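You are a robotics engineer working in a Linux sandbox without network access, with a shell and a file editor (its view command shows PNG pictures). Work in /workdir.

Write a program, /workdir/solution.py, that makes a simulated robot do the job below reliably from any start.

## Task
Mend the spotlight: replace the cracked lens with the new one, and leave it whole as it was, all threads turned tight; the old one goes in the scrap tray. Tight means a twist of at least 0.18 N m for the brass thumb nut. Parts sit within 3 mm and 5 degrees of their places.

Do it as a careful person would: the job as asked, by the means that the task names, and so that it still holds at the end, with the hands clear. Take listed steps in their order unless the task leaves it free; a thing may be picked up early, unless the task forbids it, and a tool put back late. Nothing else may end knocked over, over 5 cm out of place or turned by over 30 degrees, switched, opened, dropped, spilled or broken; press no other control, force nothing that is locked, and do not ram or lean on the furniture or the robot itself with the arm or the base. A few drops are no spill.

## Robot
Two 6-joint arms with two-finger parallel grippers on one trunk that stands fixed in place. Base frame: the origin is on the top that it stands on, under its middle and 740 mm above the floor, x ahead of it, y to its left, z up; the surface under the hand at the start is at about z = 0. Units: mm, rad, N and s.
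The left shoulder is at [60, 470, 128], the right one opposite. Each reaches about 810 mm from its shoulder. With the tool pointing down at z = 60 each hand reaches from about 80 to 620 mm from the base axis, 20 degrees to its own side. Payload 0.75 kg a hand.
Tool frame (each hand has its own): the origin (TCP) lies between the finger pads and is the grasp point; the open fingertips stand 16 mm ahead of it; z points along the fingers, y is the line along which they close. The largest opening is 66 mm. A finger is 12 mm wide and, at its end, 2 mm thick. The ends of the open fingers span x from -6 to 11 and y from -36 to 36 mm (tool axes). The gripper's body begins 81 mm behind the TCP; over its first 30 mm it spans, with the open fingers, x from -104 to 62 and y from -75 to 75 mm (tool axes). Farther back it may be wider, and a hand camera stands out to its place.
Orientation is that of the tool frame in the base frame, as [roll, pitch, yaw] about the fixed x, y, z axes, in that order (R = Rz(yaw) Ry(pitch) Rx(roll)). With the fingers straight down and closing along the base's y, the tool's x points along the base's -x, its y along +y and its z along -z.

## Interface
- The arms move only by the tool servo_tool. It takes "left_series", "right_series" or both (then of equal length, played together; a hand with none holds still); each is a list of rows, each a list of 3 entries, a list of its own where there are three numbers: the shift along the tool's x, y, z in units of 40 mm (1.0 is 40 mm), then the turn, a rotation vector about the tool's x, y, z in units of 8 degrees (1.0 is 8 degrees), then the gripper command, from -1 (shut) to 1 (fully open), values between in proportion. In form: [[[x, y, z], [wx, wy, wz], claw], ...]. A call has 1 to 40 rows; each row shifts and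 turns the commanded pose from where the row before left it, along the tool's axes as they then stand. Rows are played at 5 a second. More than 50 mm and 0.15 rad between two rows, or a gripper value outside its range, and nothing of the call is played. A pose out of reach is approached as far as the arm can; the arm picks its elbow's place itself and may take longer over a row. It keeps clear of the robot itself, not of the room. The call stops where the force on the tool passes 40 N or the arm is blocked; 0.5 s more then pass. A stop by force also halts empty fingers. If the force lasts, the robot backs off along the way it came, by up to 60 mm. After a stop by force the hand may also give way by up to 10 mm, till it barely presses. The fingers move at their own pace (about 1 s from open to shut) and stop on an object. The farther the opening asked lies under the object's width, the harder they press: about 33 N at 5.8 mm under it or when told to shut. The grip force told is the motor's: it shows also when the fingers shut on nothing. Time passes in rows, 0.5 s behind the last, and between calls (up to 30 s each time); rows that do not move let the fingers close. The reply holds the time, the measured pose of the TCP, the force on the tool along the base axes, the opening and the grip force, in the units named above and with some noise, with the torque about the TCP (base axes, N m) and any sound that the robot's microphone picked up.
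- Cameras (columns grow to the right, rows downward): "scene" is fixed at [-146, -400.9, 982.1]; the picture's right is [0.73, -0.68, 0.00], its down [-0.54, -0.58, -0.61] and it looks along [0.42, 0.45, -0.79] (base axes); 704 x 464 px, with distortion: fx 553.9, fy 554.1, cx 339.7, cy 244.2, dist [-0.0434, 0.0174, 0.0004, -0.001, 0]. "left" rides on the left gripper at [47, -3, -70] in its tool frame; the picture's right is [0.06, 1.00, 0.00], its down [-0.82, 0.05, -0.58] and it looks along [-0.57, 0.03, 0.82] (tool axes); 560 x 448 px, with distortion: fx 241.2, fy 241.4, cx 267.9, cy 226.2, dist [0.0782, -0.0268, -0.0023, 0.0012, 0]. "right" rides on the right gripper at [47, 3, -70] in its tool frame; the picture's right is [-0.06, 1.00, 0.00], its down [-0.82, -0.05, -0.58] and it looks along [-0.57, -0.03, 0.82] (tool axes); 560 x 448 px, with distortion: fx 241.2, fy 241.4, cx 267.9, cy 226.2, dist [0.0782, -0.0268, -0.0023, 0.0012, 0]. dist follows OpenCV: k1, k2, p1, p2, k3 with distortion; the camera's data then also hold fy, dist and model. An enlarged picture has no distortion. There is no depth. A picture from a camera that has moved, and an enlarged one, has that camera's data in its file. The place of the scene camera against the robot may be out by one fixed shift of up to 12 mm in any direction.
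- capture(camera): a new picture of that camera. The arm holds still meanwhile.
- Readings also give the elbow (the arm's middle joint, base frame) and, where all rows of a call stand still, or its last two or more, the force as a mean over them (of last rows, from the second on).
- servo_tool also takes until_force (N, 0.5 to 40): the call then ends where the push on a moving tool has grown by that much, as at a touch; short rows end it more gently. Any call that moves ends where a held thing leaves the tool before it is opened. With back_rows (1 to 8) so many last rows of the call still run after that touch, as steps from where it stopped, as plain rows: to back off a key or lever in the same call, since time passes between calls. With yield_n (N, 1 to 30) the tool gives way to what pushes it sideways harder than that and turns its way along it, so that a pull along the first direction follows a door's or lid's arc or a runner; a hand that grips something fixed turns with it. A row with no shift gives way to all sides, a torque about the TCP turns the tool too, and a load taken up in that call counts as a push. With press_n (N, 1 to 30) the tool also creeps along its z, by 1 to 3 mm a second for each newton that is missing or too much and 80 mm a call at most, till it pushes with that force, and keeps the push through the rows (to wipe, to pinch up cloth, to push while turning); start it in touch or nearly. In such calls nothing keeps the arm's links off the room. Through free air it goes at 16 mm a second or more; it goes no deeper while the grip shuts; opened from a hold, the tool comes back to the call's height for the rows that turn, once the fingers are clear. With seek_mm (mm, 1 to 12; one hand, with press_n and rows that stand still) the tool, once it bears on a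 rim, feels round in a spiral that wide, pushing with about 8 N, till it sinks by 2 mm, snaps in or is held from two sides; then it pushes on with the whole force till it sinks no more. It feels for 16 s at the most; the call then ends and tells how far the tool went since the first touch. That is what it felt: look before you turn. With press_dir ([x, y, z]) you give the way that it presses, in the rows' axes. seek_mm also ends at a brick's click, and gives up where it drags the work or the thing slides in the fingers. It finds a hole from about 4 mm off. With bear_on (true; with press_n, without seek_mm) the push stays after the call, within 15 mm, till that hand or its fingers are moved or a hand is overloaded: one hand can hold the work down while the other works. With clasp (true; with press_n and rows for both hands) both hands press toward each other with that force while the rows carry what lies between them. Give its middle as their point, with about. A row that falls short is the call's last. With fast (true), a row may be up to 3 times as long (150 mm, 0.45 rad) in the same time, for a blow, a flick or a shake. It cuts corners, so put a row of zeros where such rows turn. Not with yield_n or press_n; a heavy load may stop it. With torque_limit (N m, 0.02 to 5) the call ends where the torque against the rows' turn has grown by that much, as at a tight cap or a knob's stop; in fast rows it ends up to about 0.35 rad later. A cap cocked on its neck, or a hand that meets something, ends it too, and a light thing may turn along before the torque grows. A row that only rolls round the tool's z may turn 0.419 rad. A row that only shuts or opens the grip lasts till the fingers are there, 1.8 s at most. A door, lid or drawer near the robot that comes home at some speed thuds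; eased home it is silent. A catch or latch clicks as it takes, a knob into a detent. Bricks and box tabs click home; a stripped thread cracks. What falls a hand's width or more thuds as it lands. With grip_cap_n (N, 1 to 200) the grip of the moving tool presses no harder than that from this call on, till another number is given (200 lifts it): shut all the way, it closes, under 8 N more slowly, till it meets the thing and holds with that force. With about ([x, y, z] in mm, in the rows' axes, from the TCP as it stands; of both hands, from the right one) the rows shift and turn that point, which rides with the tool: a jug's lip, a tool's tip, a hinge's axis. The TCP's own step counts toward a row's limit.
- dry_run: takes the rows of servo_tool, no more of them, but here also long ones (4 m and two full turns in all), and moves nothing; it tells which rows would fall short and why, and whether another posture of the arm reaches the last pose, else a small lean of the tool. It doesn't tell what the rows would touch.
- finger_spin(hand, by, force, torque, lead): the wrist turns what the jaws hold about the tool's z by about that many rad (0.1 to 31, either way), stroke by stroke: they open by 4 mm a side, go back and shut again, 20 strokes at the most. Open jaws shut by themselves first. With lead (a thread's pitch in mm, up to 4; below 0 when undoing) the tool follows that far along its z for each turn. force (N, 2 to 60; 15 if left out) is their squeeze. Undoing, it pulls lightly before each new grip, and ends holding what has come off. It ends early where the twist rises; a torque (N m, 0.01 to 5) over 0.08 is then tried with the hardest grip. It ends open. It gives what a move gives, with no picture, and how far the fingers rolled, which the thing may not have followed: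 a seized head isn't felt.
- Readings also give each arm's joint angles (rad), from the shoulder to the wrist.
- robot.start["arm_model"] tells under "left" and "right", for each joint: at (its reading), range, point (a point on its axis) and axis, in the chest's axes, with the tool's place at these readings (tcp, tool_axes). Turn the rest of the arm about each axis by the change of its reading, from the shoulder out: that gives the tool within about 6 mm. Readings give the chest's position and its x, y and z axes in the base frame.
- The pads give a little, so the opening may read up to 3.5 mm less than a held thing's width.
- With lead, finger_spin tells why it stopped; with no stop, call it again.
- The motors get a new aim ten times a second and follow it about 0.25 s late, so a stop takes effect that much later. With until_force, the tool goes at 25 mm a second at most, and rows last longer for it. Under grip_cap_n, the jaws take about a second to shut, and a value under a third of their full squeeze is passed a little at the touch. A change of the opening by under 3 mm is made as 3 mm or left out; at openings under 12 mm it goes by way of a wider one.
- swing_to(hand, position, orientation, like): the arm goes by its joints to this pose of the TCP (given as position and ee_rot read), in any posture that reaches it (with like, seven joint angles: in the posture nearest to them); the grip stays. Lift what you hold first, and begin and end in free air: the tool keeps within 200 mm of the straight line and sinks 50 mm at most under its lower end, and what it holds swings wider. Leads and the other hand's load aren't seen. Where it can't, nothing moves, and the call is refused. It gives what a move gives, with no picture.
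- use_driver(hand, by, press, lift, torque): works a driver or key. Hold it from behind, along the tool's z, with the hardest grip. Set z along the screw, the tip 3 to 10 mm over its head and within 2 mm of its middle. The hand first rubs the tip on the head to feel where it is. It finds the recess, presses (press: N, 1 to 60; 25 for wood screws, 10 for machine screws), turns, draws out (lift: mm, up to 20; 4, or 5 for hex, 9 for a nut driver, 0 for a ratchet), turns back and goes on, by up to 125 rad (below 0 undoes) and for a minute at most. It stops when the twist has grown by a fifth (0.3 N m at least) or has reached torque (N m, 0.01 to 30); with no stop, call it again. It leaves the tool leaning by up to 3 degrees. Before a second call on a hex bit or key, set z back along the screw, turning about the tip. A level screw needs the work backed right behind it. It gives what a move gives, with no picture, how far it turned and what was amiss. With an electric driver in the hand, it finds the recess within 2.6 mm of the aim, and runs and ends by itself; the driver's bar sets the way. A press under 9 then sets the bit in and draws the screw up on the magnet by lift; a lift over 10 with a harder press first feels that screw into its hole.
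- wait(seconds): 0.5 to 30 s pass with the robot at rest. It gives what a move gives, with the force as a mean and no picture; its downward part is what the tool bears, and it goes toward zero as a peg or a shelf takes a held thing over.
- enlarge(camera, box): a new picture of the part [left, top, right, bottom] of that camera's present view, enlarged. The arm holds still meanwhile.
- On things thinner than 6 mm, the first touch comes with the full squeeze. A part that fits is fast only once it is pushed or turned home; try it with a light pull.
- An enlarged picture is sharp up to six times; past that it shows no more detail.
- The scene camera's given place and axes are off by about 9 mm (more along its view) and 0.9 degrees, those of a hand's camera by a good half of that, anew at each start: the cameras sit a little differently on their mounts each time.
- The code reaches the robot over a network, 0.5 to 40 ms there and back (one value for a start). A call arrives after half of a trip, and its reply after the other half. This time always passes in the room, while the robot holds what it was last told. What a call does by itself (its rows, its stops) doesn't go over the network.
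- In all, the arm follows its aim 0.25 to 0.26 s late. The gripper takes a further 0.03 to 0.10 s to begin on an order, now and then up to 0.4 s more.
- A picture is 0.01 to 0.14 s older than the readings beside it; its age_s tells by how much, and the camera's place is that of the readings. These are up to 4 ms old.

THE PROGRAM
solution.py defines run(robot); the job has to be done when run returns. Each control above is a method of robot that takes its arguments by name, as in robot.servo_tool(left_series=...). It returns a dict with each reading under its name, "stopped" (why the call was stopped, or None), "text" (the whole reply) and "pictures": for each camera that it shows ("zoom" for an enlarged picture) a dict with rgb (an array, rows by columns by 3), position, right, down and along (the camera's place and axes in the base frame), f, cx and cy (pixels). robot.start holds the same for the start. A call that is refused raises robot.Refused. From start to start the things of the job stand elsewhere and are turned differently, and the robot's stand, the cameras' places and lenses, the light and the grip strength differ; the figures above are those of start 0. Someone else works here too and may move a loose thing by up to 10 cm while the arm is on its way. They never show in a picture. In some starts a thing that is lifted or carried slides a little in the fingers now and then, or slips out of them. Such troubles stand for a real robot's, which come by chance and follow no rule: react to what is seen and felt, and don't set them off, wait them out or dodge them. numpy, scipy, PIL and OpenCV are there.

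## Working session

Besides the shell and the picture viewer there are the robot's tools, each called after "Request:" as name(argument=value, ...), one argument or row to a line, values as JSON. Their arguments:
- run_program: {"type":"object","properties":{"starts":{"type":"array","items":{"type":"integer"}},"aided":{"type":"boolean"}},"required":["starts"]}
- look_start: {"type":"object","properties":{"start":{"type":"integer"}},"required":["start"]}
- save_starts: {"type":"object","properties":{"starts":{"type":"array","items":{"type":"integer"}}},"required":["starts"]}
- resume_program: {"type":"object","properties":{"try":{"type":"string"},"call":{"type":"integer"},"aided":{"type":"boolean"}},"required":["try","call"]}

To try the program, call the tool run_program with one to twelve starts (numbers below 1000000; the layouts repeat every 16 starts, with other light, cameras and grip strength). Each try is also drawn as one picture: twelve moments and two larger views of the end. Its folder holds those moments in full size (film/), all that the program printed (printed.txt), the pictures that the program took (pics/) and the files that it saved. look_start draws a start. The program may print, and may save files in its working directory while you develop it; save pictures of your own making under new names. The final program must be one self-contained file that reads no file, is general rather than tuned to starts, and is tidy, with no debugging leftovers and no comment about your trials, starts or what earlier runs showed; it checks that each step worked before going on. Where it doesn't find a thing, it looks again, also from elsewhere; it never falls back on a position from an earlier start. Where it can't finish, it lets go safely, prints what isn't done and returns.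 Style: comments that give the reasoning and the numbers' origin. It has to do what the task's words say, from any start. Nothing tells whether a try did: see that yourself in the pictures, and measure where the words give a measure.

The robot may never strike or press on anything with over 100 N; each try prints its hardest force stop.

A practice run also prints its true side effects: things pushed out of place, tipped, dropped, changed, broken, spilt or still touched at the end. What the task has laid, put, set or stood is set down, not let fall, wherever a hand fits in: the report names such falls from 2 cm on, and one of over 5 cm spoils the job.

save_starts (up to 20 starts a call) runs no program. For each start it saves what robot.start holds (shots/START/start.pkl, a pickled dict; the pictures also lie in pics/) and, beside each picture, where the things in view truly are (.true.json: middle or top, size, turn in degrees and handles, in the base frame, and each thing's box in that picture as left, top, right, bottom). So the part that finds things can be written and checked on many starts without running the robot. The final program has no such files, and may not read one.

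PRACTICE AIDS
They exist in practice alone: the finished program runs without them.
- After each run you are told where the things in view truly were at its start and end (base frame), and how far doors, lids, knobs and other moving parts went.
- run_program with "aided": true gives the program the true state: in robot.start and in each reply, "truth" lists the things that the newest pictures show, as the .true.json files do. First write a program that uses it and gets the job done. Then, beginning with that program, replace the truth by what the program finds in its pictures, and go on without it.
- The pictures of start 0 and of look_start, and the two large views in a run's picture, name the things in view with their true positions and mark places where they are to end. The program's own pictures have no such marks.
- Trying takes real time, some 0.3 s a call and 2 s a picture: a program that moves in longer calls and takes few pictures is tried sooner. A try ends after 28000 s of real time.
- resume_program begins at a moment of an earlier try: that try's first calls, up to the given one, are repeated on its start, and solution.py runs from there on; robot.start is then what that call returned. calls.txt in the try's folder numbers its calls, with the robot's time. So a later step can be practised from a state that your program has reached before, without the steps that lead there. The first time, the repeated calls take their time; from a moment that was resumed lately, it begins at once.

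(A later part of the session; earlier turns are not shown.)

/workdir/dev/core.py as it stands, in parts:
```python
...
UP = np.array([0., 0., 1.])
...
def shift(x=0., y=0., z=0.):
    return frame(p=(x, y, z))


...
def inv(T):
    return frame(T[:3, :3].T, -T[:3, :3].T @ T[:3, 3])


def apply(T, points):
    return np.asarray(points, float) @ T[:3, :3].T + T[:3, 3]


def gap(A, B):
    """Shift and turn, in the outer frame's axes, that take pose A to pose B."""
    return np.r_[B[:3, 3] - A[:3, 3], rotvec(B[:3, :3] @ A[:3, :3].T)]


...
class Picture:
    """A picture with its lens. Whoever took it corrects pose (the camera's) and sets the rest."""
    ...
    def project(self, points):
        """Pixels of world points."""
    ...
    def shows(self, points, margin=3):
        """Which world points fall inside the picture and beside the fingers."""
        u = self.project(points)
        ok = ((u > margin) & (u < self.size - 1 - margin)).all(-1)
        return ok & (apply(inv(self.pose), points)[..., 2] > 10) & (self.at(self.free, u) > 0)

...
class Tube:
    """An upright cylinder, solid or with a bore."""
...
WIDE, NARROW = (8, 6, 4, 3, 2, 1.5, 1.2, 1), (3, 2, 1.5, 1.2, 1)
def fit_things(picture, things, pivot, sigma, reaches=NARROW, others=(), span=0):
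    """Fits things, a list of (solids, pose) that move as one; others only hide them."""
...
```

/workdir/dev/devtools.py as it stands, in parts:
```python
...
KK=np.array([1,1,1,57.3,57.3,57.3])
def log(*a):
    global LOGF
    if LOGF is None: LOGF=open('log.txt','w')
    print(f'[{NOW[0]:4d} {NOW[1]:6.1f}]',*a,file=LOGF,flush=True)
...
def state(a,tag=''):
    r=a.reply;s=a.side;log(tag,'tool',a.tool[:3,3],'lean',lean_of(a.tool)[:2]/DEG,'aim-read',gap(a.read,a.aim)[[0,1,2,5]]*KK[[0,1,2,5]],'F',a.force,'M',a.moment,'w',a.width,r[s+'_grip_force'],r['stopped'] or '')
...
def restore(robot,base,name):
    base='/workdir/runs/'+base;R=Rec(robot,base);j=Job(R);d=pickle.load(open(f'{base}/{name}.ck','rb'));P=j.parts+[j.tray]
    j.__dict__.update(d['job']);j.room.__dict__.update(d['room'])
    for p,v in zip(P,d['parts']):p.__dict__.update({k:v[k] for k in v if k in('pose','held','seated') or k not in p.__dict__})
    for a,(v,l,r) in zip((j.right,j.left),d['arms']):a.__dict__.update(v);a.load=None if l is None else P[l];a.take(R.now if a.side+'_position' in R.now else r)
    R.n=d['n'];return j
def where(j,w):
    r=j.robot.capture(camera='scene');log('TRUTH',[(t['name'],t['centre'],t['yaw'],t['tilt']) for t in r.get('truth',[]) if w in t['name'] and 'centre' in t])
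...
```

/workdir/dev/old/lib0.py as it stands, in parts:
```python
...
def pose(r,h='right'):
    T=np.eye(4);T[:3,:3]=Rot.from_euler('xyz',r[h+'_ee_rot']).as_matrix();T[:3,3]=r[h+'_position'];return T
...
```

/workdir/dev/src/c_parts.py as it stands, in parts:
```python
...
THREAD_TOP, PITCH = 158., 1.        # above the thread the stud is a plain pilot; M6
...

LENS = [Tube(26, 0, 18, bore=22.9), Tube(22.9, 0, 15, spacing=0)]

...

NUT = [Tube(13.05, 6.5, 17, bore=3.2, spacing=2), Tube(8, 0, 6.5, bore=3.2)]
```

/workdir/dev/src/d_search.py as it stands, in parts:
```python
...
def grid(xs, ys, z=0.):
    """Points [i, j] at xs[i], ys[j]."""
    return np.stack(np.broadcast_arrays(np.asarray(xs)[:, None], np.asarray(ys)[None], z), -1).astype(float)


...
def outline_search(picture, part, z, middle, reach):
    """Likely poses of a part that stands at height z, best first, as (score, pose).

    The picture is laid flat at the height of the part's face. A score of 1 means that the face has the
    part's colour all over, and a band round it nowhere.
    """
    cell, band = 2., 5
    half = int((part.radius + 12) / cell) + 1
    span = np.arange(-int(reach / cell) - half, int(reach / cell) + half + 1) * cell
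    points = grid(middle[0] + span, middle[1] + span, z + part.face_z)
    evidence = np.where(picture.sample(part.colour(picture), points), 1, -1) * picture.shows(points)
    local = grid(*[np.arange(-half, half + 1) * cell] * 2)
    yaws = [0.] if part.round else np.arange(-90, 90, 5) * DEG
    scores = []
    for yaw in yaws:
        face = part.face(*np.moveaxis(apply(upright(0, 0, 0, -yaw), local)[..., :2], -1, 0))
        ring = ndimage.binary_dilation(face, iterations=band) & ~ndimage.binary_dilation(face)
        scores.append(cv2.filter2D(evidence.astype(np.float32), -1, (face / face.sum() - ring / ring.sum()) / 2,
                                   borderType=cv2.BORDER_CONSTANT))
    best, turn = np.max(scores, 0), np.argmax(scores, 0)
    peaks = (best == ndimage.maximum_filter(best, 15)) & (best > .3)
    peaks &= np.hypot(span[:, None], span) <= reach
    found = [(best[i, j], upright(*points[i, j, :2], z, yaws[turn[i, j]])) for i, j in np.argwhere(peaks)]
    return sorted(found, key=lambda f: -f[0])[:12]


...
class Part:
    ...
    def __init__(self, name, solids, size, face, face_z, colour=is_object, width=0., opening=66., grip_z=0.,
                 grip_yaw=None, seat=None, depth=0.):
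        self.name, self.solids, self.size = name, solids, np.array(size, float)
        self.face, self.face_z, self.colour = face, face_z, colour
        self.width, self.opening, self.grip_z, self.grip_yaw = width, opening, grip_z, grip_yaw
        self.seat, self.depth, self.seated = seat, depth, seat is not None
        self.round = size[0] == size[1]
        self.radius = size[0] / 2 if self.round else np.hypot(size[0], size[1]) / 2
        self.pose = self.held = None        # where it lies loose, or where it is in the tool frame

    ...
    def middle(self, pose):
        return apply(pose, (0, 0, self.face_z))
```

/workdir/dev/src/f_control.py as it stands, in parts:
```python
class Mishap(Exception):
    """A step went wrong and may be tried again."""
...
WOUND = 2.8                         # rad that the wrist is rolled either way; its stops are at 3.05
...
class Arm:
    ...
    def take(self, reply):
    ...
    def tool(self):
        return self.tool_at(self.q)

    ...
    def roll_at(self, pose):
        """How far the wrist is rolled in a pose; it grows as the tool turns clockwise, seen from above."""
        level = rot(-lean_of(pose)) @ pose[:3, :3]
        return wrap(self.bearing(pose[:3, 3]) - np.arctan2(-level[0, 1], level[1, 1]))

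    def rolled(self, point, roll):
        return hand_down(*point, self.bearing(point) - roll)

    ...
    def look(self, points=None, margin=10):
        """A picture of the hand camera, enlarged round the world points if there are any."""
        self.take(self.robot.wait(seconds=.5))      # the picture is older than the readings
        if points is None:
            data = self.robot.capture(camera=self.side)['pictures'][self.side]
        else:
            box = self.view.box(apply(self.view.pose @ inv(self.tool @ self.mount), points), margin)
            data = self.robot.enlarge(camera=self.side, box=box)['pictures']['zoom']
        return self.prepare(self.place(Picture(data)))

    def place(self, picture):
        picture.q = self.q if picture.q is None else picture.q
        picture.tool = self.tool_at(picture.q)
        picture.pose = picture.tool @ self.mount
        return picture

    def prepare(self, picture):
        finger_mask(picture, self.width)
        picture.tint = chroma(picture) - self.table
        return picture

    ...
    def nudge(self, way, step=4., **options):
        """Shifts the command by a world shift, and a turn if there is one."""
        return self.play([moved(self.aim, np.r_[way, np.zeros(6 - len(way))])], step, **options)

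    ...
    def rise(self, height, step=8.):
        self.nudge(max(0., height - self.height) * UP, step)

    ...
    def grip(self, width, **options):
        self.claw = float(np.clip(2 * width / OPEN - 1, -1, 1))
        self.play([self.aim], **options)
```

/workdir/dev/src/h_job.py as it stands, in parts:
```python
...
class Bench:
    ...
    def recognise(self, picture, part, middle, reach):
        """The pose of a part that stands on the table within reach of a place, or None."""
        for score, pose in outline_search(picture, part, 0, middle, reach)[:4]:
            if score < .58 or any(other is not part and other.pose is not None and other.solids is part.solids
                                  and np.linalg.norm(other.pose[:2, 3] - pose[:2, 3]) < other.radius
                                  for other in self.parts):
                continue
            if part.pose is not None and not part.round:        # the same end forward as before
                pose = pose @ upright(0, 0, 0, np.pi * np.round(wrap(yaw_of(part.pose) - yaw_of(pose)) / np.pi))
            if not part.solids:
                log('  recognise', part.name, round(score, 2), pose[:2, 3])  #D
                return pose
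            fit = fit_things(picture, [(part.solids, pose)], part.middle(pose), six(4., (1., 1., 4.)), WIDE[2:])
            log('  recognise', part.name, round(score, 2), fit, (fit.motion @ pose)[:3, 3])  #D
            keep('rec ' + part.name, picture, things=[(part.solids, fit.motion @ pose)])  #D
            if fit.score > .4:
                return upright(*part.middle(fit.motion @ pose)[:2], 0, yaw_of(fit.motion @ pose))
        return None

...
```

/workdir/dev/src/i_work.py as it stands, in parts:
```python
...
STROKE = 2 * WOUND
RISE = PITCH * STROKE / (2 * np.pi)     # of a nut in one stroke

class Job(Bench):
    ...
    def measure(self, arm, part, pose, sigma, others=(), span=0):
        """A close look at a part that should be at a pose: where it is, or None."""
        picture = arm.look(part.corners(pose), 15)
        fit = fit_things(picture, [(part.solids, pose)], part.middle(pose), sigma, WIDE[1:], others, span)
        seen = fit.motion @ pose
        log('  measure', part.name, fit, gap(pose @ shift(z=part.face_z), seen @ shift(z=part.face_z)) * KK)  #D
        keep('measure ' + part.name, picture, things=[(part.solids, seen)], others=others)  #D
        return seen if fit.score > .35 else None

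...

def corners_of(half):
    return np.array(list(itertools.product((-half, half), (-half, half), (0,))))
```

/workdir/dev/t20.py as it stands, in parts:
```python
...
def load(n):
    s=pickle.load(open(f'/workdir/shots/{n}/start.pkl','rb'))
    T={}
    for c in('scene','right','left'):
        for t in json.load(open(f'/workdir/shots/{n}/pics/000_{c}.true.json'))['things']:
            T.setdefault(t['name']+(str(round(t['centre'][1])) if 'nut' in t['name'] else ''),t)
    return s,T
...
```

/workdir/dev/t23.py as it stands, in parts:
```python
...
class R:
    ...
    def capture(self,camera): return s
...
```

View /workdir/pics/a.png

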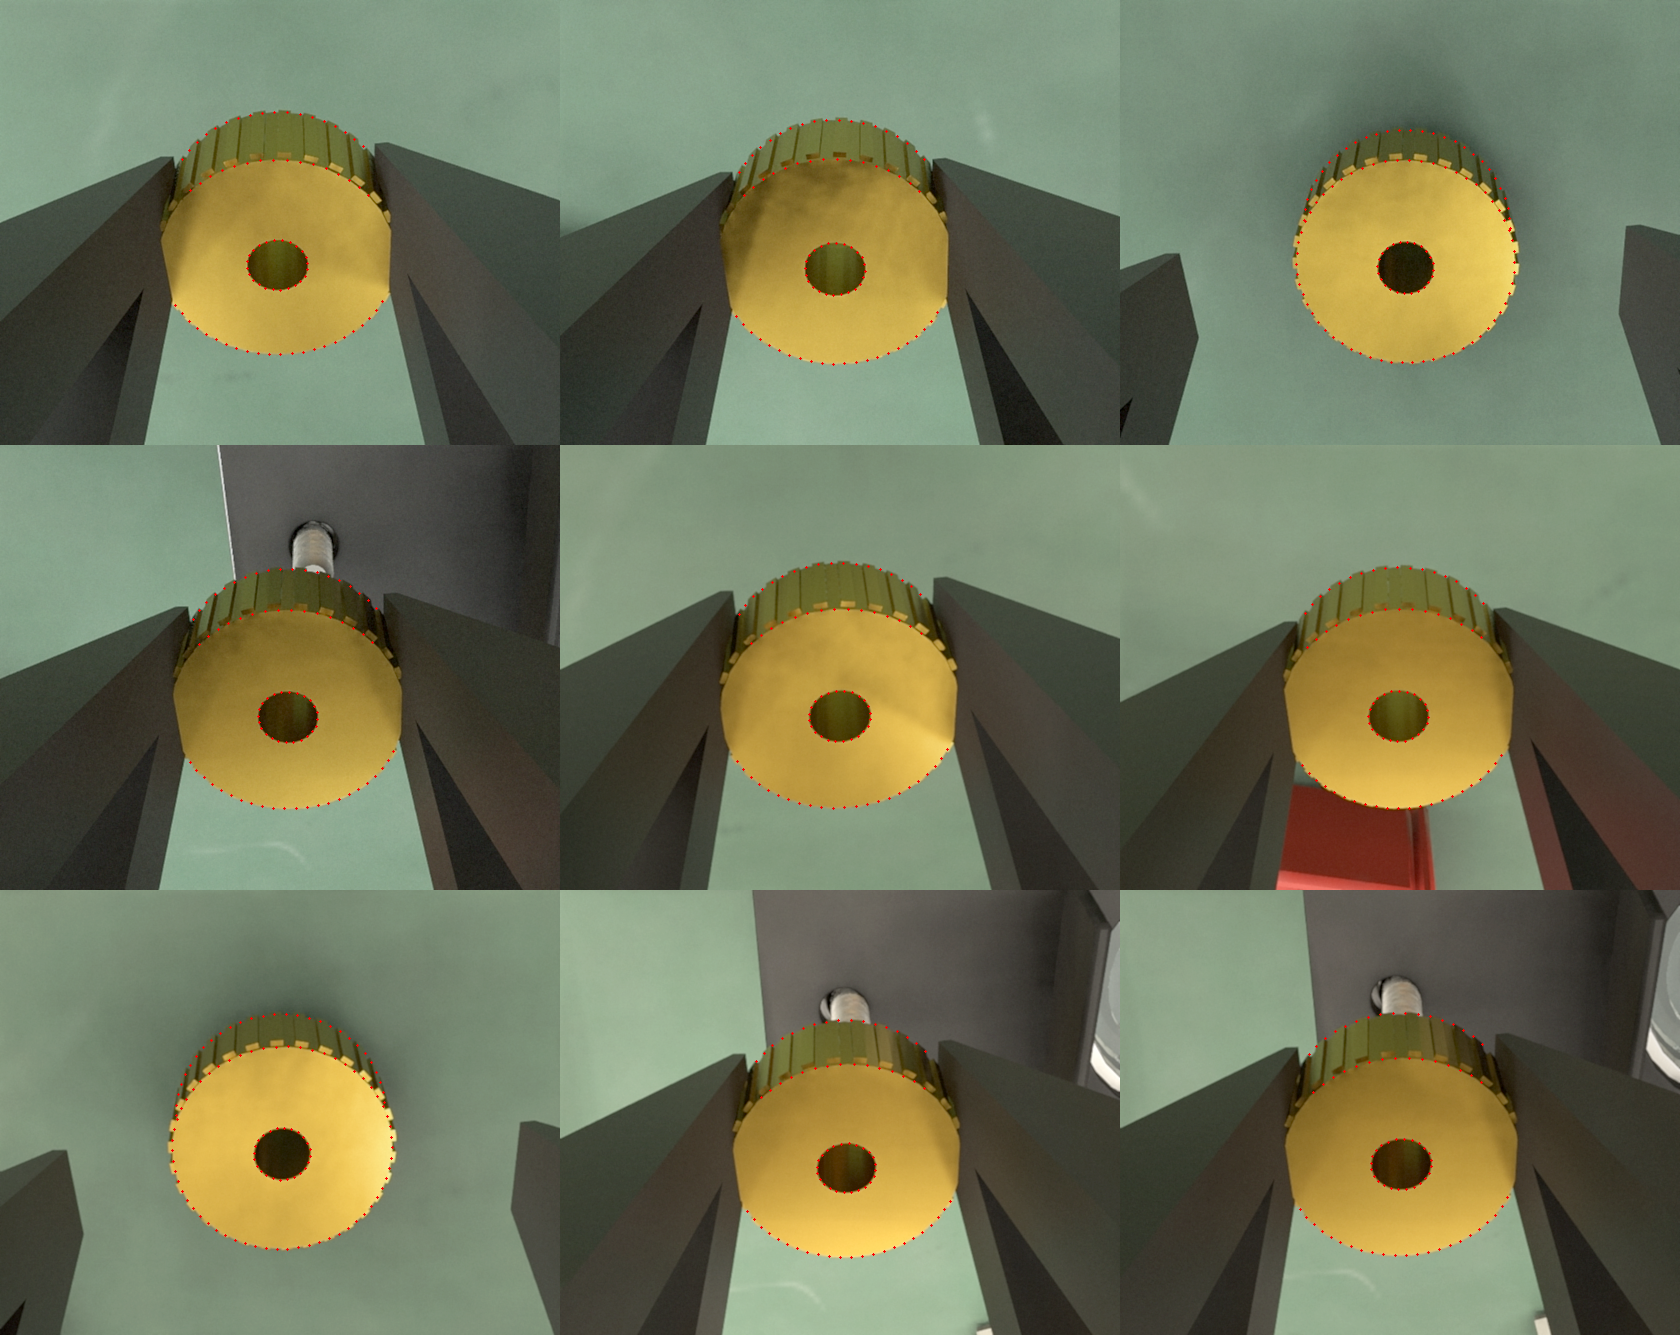

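```bash
cd /workdir/dev; python3 - <<'E'
import re
def sub(f,a,b,n=1):
    s=open(f).read();assert s.count(a)>=1,(f,a);open(f,'w').write(s.replace(a,b) if n==0 else s.replace(a,b,n))
sub('src/c_parts.py',"LENS = [Tube(26, 0, 18, bore=22.9), Tube(22.9, 0, 15, spacing=0)]",
"LENS = [Tube(26, 1.2, 16.6), Tube(25, 17.8, 17.9, bore=22.9, spacing=4)]      # its rim is bevelled")
sub('src/c_parts.py',"NUT = [Tube(13.05, 6.5, 17, bore=3.2, spacing=2), Tube(8, 0, 6.5, bore=3.2)]",
"NUT = [Tube(13, 16.8, 16.9, bore=3.33), Tube(13, 6.4, 16.8, spacing=0),\n       Tube(13.3, 6.3, 6.4, spacing=6), Tube(8, 0, 6.3)]        # top, head, ends of the knurl, foot")
sub('src/d_search.py',"(best > .3)","(best > .25)")
sub('src/d_search.py',"    cell, band = 2., 5\n","    cell = max(2., part.radius / 30)\n")
sub('src/d_search.py',"iterations=band)","iterations=round(10 / cell))")
sub('src/f_control.py',"""        if points is None:
            data = self.robot.capture(camera=self.side)['pictures'][self.side]
        else:
            box = self.view.box(apply(self.view.pose @ inv(self.tool @ self.mount), points), margin)
            data = self.robot.enlarge(camera=self.side, box=box)['pictures']['zoom']
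        return self.prepare(self.place(Picture(data)))
""","""        if points is not None:
            box = self.view.box(apply(self.view.pose @ inv(self.tool @ self.mount), points), margin)
            return self.prepare(self.place(Picture(self.robot.enlarge(camera=self.side, box=box)['pictures']['zoom'])))
        picture = self.prepare(self.place(Picture(self.robot.capture(camera=self.side)['pictures'][self.side])))
        if self.load:
            outline = picture.project(apply(self.tool @ self.load.held, self.load.outline))
            cv2.fillConvexPoly(picture.free, cv2.convexHull(np.clip(outline, -9999, 9999).astype(np.int32)), 0)
        return picture
""")
sub('src/d_search.py',"        self.pose = self.held = None ","""        self.outline = np.vstack([np.zeros((0, 3))] + [apply(solid.pose, solid.lines[:, :3]) for solid in solids])
        self.pose = self.held = None """)
sub('src/h_job.py',"""            if score < .58 or any(""","""            in_view = picture.shows(apply(pose, grid(*np.linspace(-part.size[:2], part.size[:2], 9).T / 2, part.face_z)))
            if score < .58 * max(in_view.mean(), .5) or any(""")
sub('src/i_work.py',"""        fit = fit_things(picture, [(part.solids, pose)], part.middle(pose), sigma, WIDE[1:], others, span)
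        seen = fit.motion @ pose
""","""        # Rings that lie close together can be taken for each other, so the fit sets out from three distances.
        away = part.middle(pose) - picture.pose[:3, 3]
        starts = [shift(*(away * mm / np.linalg.norm(away))) @ pose for mm in ((0, 3.5, -3.5) if part.round else (0,))]
        fit, start = max(((fit_things(picture, [(part.solids, start)], part.middle(start), sigma, WIDE[1:], others, span),
                           start) for start in starts), key=lambda pair: pair[0].score)
        seen = fit.motion @ start
""")
sub('src/i_work.py',"""

def corners_of""","""
    def screw(self, nut):
        \"\"\"Runs a nut that sits on its stud down and tightens it.\"\"\"
        arm = self.right
        point, turned, running, miss = arm.tool[:3, 3], 0., [], np.zeros(6)
        arm.nudge(3 * UP)       # leaves a light push for the thread to take
        arm.load, nut.seated = None, True
        while turned < 9 * 2 * np.pi:
            roll = arm.roll_at(arm.tool)
            angle = WOUND - roll
            if arm.roll(angle, -PITCH * angle / (2 * np.pi) * UP, turn=.2, torque_limit=.12):
                running.append(arm.moment[2])
            else:
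                for _ in range(8):
                    state(arm, '    step')  #D
                    if arm.moment[2] - np.median(running or [.15]) > TWIST:
                        log('  tight', round((turned + arm.roll_at(arm.tool) - roll) / 6.283, 2), np.round(running, 2))  #D
                        return
                    if arm.roll_at(arm.tool) < WOUND:
                        arm.roll(.07)
            angle = arm.roll_at(arm.tool) - roll
            turned += angle
            point[2] -= PITCH * angle / (2 * np.pi)
            state(arm, f'  turned {turned / 6.283:.2f}')  #D
            arm.grip(nut.opening)
            arm.roll(-WOUND - arm.roll_at(arm.tool), .5 * miss[:3])
            miss = gap(arm.tool, arm.rolled(point, -WOUND))
            log('  miss', miss * KK)  #D
            arm.grip(0)
        raise Mishap(f"the {nut.name} doesn't get tight")


def corners_of""")
sub('src/i_work.py',"RISE = PITCH","TWIST = .3      # N m beyond the wrist's friction: well over the 0.18 asked, below the 0.5 at which the pads slip\nRISE = PITCH")
E
cat > y3.py <<'E'
def run(robot):
    j=restore(robot,'021_start2','onstud');a=j.right;nut=j.nuts[0];state(a,'resumed')
    j.screw(nut);state(a,'done')
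    a.take(j.robot.wait(seconds=1));state(a,'wait')
    a.grip(34);state(a,'open');a.roll(-.5);state(a,'back');a.grip(0);state(a,'shut');where(j,'nut')
    for i in range(16):
        a.roll(-.07);state(a,f'  undo j7 {a.q[5]:.3f}')
    for i in range(16):
        a.roll(.07);state(a,f'  do j7 {a.q[5]:.3f}')
        if a.moment[2]>.45:break
    a.grip(34);a.rise(220);where(j,'nut')
E
./build.sh devtools.py y3.py
```

```text
(no output)
```

Request:
resume_program(
  try="021_start2",
  call=358,
  aided=true,
)

```text
start 2: the program ran to its end; ended at 679 s after 67 calls; force stops 0; side effects: none; picture: runs/023_start2/film.png
truly, at the start (base frame, mm): new lens middle [154.0, -2.0, 9.0], turned 41.0 degrees; lens retainer middle [290.0, -80.0, 137.0], turned -90.0 degrees; light shade middle [290.0, -80.0, 174.0], turned -90.0 degrees; brass thumb nut middle [290.0, -20.0, 160.0], turned -90.0 degrees; brass thumb nut middle [290.0, -140.0, 160.0], turned -90.0 degrees; cracked lens middle [290.0, -80.0, 134.0], turned -90.0 degrees; scrap tray top [449.0, -336.0, 4.0], turned -99.0 degrees; scrap tray middle [449.0, -336.0, 15.0], turned -99.0 degrees; stopwatch middle [160.0, 340.0, 9.0], turned -78.0 degrees; leaflet middle [555.0, 238.0, 133.0], turned -110.0 degrees
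truly, at the end (base frame, mm): new lens middle [290.0, -81.0, 134.0], turned -34.0 degrees; lens retainer middle [290.0, -81.0, 137.0], turned -90.0 degrees; light shade middle [289.0, -80.0, 174.0], turned -90.0 degrees; brass thumb nut middle [154.0, -247.0, 9.0], turned 140.0 degrees; brass thumb nut middle [290.0, -140.0, 161.0], turned 118.0 degrees; cracked lens middle [450.0, -337.0, 13.0], turned -94.0 degrees; scrap tray top [449.0, -336.0, 4.0], turned -99.0 degrees; scrap tray middle [449.0, -336.0, 15.0], turned -99.0 degrees; stopwatch middle [160.0, 340.0, 9.0], turned -78.0 degrees; leaflet middle [555.0, 238.0, 133.0], turned -110.0 degrees; small carton middle [640.0, -340.0, 30.0], turned -84.0 degrees
```

```bash
cd /workdir/dev; cat /workdir/runs/023_start2/log.txt | sed -e 's/lean \[[^]]*\]//' | cut -c1-210
```

```text
[   0    0.0] resumed tool [ 280.52 -140.02  181.06]  aim-read [ 1.06 -3.26 -5.87  0.06] F [-0.6  3.8 11.5] M [-0.43  0.11 -0.1 ] w 22.7 32.5 
[ 360  547.9]   # servo_tool {'torque_limit': 0.12} time: 547.9
[ 360  547.9]   turned 0.29 tool [ 281.37 -139.54  180.94]  aim-read [ 0.26 -3.76 -3.16 -0.46] F [-0.7  2.9  5.5] M [-0.02 -0.13  0.08] w 22.7 32.8 
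[ 362  552.1]   miss [-0.29  0.97  3.13 -0.24 -0.58  1.06]
[ 364  561.6]   # servo_tool {'torque_limit': 0.12} time: 561.6
[ 364  561.6]   turned 1.18 tool [ 281.03 -140.27  176.97]  aim-read [ 0.56 -2.96  0.05 -0.55] F [-0.9 -2.  -0.2] M [ 0.26 -0.25  0.08] w 22.7 33.6 
[ 366  565.9]   miss [-0.1   2.6   3.03  0.2  -0.79  1.39]
[ 368  575.8]   # servo_tool {'torque_limit': 0.12} time: 575.8
[ 368  575.8]   turned 2.06 tool [ 280.94 -141.23  176.28]  aim-read [ 0.51 -1.47  1.42 -0.74] F [ 0.6  2.8 -0.2] M [ 0.13 -0.25  0.13] w 22.7 33.0 
[ 370  580.1]   miss [-0.28  1.74  1.04  0.18 -0.86  1.26]
[ 372  592.1]   # servo_tool {'torque_limit': 0.12} time: 592.1
[ 372  592.1]   turned 2.95 tool [ 280.87 -141.56  177.32]  aim-read [ 0.56  0.03  1.05 -0.16] F [-2.  -1.8  0. ] M [ 0.17 -0.18  0.14] w 22.7 33.4 
[ 374  596.4]   miss [-1.13  1.2   0.58  0.24 -0.86  1.26]
[ 376  606.2]   # servo_tool {'torque_limit': 0.12} time: 606.2
[ 376  606.2]   turned 3.84 tool [ 281.22 -140.28  176.95]  aim-read [ 0.03 -0.3   0.98 -0.48] F [1.7 1.4 0.9] M [ 0.07 -0.07  0.14] w 22.7 33.3 
[ 378  610.5]   miss [-0.99 -0.29 -0.31  0.08 -0.87  0.93]
[ 380  619.6]   # servo_tool {'torque_limit': 0.12} time: 619.6
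[ 380  619.6]   turned 4.73 tool [ 281.61 -139.61  177.02]  aim-read [-0.94 -0.4   0.38 -0.49] F [-1.9 -2.8  0. ] M [ 0.05 -0.03  0.13] w 22.7 32.9 
[ 382  623.9]   miss [-1.   -0.23 -0.96  0.25 -0.76  1.11]
[ 384  632.6]   # servo_tool {'torque_limit': 0.12} time: 632.6
[ 384  632.6]   turned 5.61 tool [ 281.43 -139.44  176.77]  aim-read [-1.24 -0.75 -0.47 -0.32] F [-1.9 -2.5 -0.4] M [ 0.14 -0.04  0.1 ] w 22.7 32.9 
[ 386  636.9]   miss [-0.95 -0.36 -1.67  0.33 -0.86  0.67]
[ 388  644.4]   # servo_tool {'torque_limit': 0.12} time: 644.4 | stopped in row 16 (right hand): the torque grew by the amount asked; the commanded pose is now the measured one
[ 388  644.4]     step tool [ 280.98 -140.19  176.79]  aim-read [0. 0. 0. 0.] F [-1.5 -2.1  0.8] M [ 0.02 -0.15 -0.41] w 22.7 32.4 stopped in row 16 (right hand): the torque grew by the amount asked; the comman
[ 389  645.3]     step tool [ 281.29 -139.8   176.77]  aim-read [-0.2  -0.3   0.   -1.77] F [1.6 1.2 2.6] M [-0.11  0.18  0.45] w 22.7 33.5 
[ 389  645.3]   tight 6.08 [0.08 0.08 0.13 0.14 0.14 0.13 0.1 ]
[ 389  645.3] done tool [ 281.29 -139.8   176.77]  aim-read [-0.2  -0.3   0.   -1.77] F [1.6 1.2 2.6] M [-0.11  0.18  0.45] w 22.7 33.5 
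[ 390  646.9] wait tool [ 281.22 -139.85  176.84]  aim-read [-0.2  -0.3   0.   -1.49] F [1.8 2.1 2.4] M [-0.05  0.17  0.23] w 22.7 33.1 
[ 391  647.8] open tool [ 280.96 -140.34  176.87]  aim-read [ 0.    0.1   0.   -1.32] F [-2.4 -4.1 -1.7] M [ 0.04 -0.12  0.06] w 33.6 0.0 
[ 392  648.9] back tool [ 281.06 -139.69  176.82]  aim-read [-0.1  -0.5   0.   -0.56] F [-1.3 -1.9 -0.2] M [ 0.02 -0.09 -0.09] w 33.6 0.0 
[ 393  649.8] shut tool [ 281.27 -139.87  176.82]  aim-read [-0.3  -0.3   0.   -0.85] F [2.5 3.5 2.6] M [-0.19  0.06  0.01] w 24.4 32.9 
[ 394  649.8] TRUTH [('brass thumb nut', [154.0, -247.0, 9.0], 140.0, 0), ('brass thumb nut', [290.0, -140.0, 161.0], 118.0, 0)]
[ 395  650.8]   undo j7 -0.445 tool [ 281.27 -140.2   176.85]  aim-read [-0.3   0.    0.   -0.22] F [0.6 3.2 3.2] M [-0.25  0.01 -0.24] w 24.4 32.4 
[ 396  651.7]   undo j7 -0.520 tool [ 281.37 -139.85  176.86]  aim-read [-0.4 -0.3  0.  -0.5] F [-2.4 -2.9  1.2] M [ 0.14 -0.14 -0.07] w 23.8 33.2 
[ 397  652.7]   undo j7 -0.586 tool [ 281.49 -140.41  176.84]  aim-read [-0.5   0.2   0.   -0.33] F [1.7 2.1 3.3] M [-0.13 -0.04 -0.16] w 23.2 33.0 
[ 398  653.6]   undo j7 -0.653 tool [ 281.53 -140.06  176.85]  aim-read [-0.5 -0.1  0.  -0.1] F [0.6 2.2 1.8] M [-0.17 -0.09 -0.13] w 23.0 33.2 
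[ 399  654.6]   undo j7 -0.717 tool [ 281.32 -139.82  176.78]  aim-read [-0.3  -0.3   0.    0.19] F [-2.2 -1.3  0. ] M [ 0.08 -0.13 -0.39] w 22.7 32.9 
[ 400  655.5]   undo j7 -0.794 tool [ 281.29 -139.86  176.85]  aim-read [-0.3  -0.3   0.   -0.21] F [-4.4 -3.   0.4] M [ 0.03 -0.28 -0.32] w 22.7 33.0 
[ 401  656.5]   undo j7 -0.860 tool [ 281.28 -139.81  176.83]  aim-read [-0.3  -0.4   0.    0.01] F [1.9 4.6 2.2] M [-0.08  0.25 -0.23] w 22.7 32.7 
[ 402  657.4]   undo j7 -0.937 tool [ 281.31 -139.89  176.83]  aim-read [-0.3  -0.3   0.   -0.33] F [-0.1 -0.8  0. ] M [-0.02 -0.16 -0.13] w 22.7 33.2 
[ 403  658.4]   undo j7 -1.014 tool [ 281.38 -139.86  176.86]  aim-read [-0.4  -0.3   0.   -0.79] F [-2.8 -4.   0.2] M [-0.02 -0.26 -0.12] w 22.7 33.3 
[ 404  659.5]   undo j7 -1.080 tool [ 281.36 -139.91  176.82]  aim-read [-0.4  -0.3   0.   -0.56] F [-1.2 -1.2 -0.3] M [ 0.02 -0.22 -0.1 ] w 22.7 33.0 
[ 405  660.4]   undo j7 -1.152 tool [ 281.38 -139.82  176.75]  aim-read [-0.4  -0.3   0.   -0.73] F [0.  1.4 3.8] M [-0.18  0.   -0.14] w 22.7 33.1 
[ 406  661.4]   undo j7 -1.222 tool [ 281.39 -139.81  176.93]  aim-read [-0.4  -0.4  -0.1  -0.62] F [2.9 5.4 5.1] M [-0.21  0.01 -0.13] w 22.7 33.2 
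[ 407  662.3]   undo j7 -1.292 tool [ 281.37 -139.89  176.84]  aim-read [-0.4  -0.3   0.   -0.62] F [-3.3 -2.9 -0.5] M [ 0.03 -0.26 -0.1 ] w 22.7 32.6 
[ 408  663.2]   undo j7 -1.363 tool [ 281.35 -139.9   176.91]  aim-read [-0.4  -0.3  -0.1  -0.68] F [1.6 2.5 3.2] M [-0.23  0.11 -0.1 ] w 22.7 33.1 
[ 409  664.2]   undo j7 -1.433 tool [ 281.38 -139.87  176.95]  aim-read [-0.4  -0.3  -0.1  -0.68] F [-1.3 -1.7 -0.8] M [-0.01 -0.23 -0.1 ] w 22.7 33.3 
[ 410  665.1]   undo j7 -1.503 tool [ 281.37 -139.88  176.94]  aim-read [-0.4  -0.3  -0.1  -0.68] F [-0.1 -0.4 -0.5] M [ 0.07 -0.2  -0.08] w 22.7 33.1 
[ 411  666.1]   do j7 -1.445 tool [ 281.42 -139.81  176.87]  aim-read [-0.4  -0.3  -0.1  -1.37] F [-1.6 -3.8 -0.8] M [ 0.34 -0.18  0.11] w 22.7 33.0 
[ 412  667.0]   do j7 -1.372 tool [ 281.38 -139.77  176.83]  aim-read [-0.4  -0.4  -0.1  -1.19] F [ 0.3 -0.5  0.1] M [ 0.3  -0.12  0.14] w 22.7 32.9 
[ 413  668.0]   do j7 -1.302 tool [ 281.4  -139.75  176.85]  aim-read [-0.4  -0.4  -0.1  -1.19] F [ 0.3 -0.3  1.4] M [ 0.3  -0.09  0.14] w 22.7 33.1 
[ 414  668.9]   do j7 -1.234 tool [ 281.39 -139.76  176.83]  aim-read [-0.4  -0.4  -0.1  -1.36] F [ 0.3 -0.1 -0.7] M [ 0.29 -0.09  0.14] w 22.7 32.9 
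[ 415  669.9]   do j7 -1.164 tool [ 281.39 -139.83  176.75]  aim-read [-0.4  -0.3   0.   -1.36] F [-1.6 -4.5 -0.1] M [ 0.32 -0.15  0.11] w 22.7 33.2 
[ 416  670.8]   do j7 -1.093 tool [ 281.43 -139.73  176.81]  aim-read [-0.4  -0.3   0.   -1.36] F [-2.5 -3.5  0.2] M [ 0.31 -0.13  0.1 ] w 22.7 33.3 
[ 417  671.7]   do j7 -1.025 tool [ 281.38 -139.81  176.83]  aim-read [-0.4  -0.3   0.   -1.48] F [-1.7 -2.5 -0.7] M [ 0.28 -0.2   0.12] w 22.7 33.3 
[ 418  672.7]   do j7 -0.956 tool [ 281.36 -139.81  176.82]  aim-read [-0.4  -0.3   0.   -1.48] F [-1.  -2.4 -0.2] M [ 0.27 -0.23  0.13] w 22.7 32.8 
[ 419  673.6]   do j7 -0.888 tool [ 281.41 -139.83  176.83]  aim-read [-0.4  -0.3   0.   -1.59] F [-1.4 -2.6  0.6] M [0.13 0.01 0.23] w 22.7 33.4 
[ 420  674.5]   do j7 -0.817 tool [ 281.38 -139.82  176.82]  aim-read [-0.4  -0.3   0.   -1.59] F [-2.  -3.8  0.4] M [ 0.22 -0.11  0.27] w 22.7 33.4 
[ 421  675.5]   do j7 -0.752 tool [ 281.38 -139.74  176.82]  aim-read [-0.4  -0.4   0.   -1.88] F [-2.4 -3.6  0.2] M [ 0.19 -0.12  0.4 ] w 22.7 33.1 
[ 422  676.4]   do j7 -0.679 tool [ 281.41 -139.84  176.82]  aim-read [-0.4  -0.3   0.   -1.59] F [ 1.5 -1.3  0.3] M [ 0.22 -0.07  0.46] w 22.7 32.5 
[ 425  679.1] TRUTH [('brass thumb nut', [154.0, -247.0, 9.0], 140.0, 0), ('brass thumb nut', [290.0, -140.0, 161.0], 118.0, 0)]
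```

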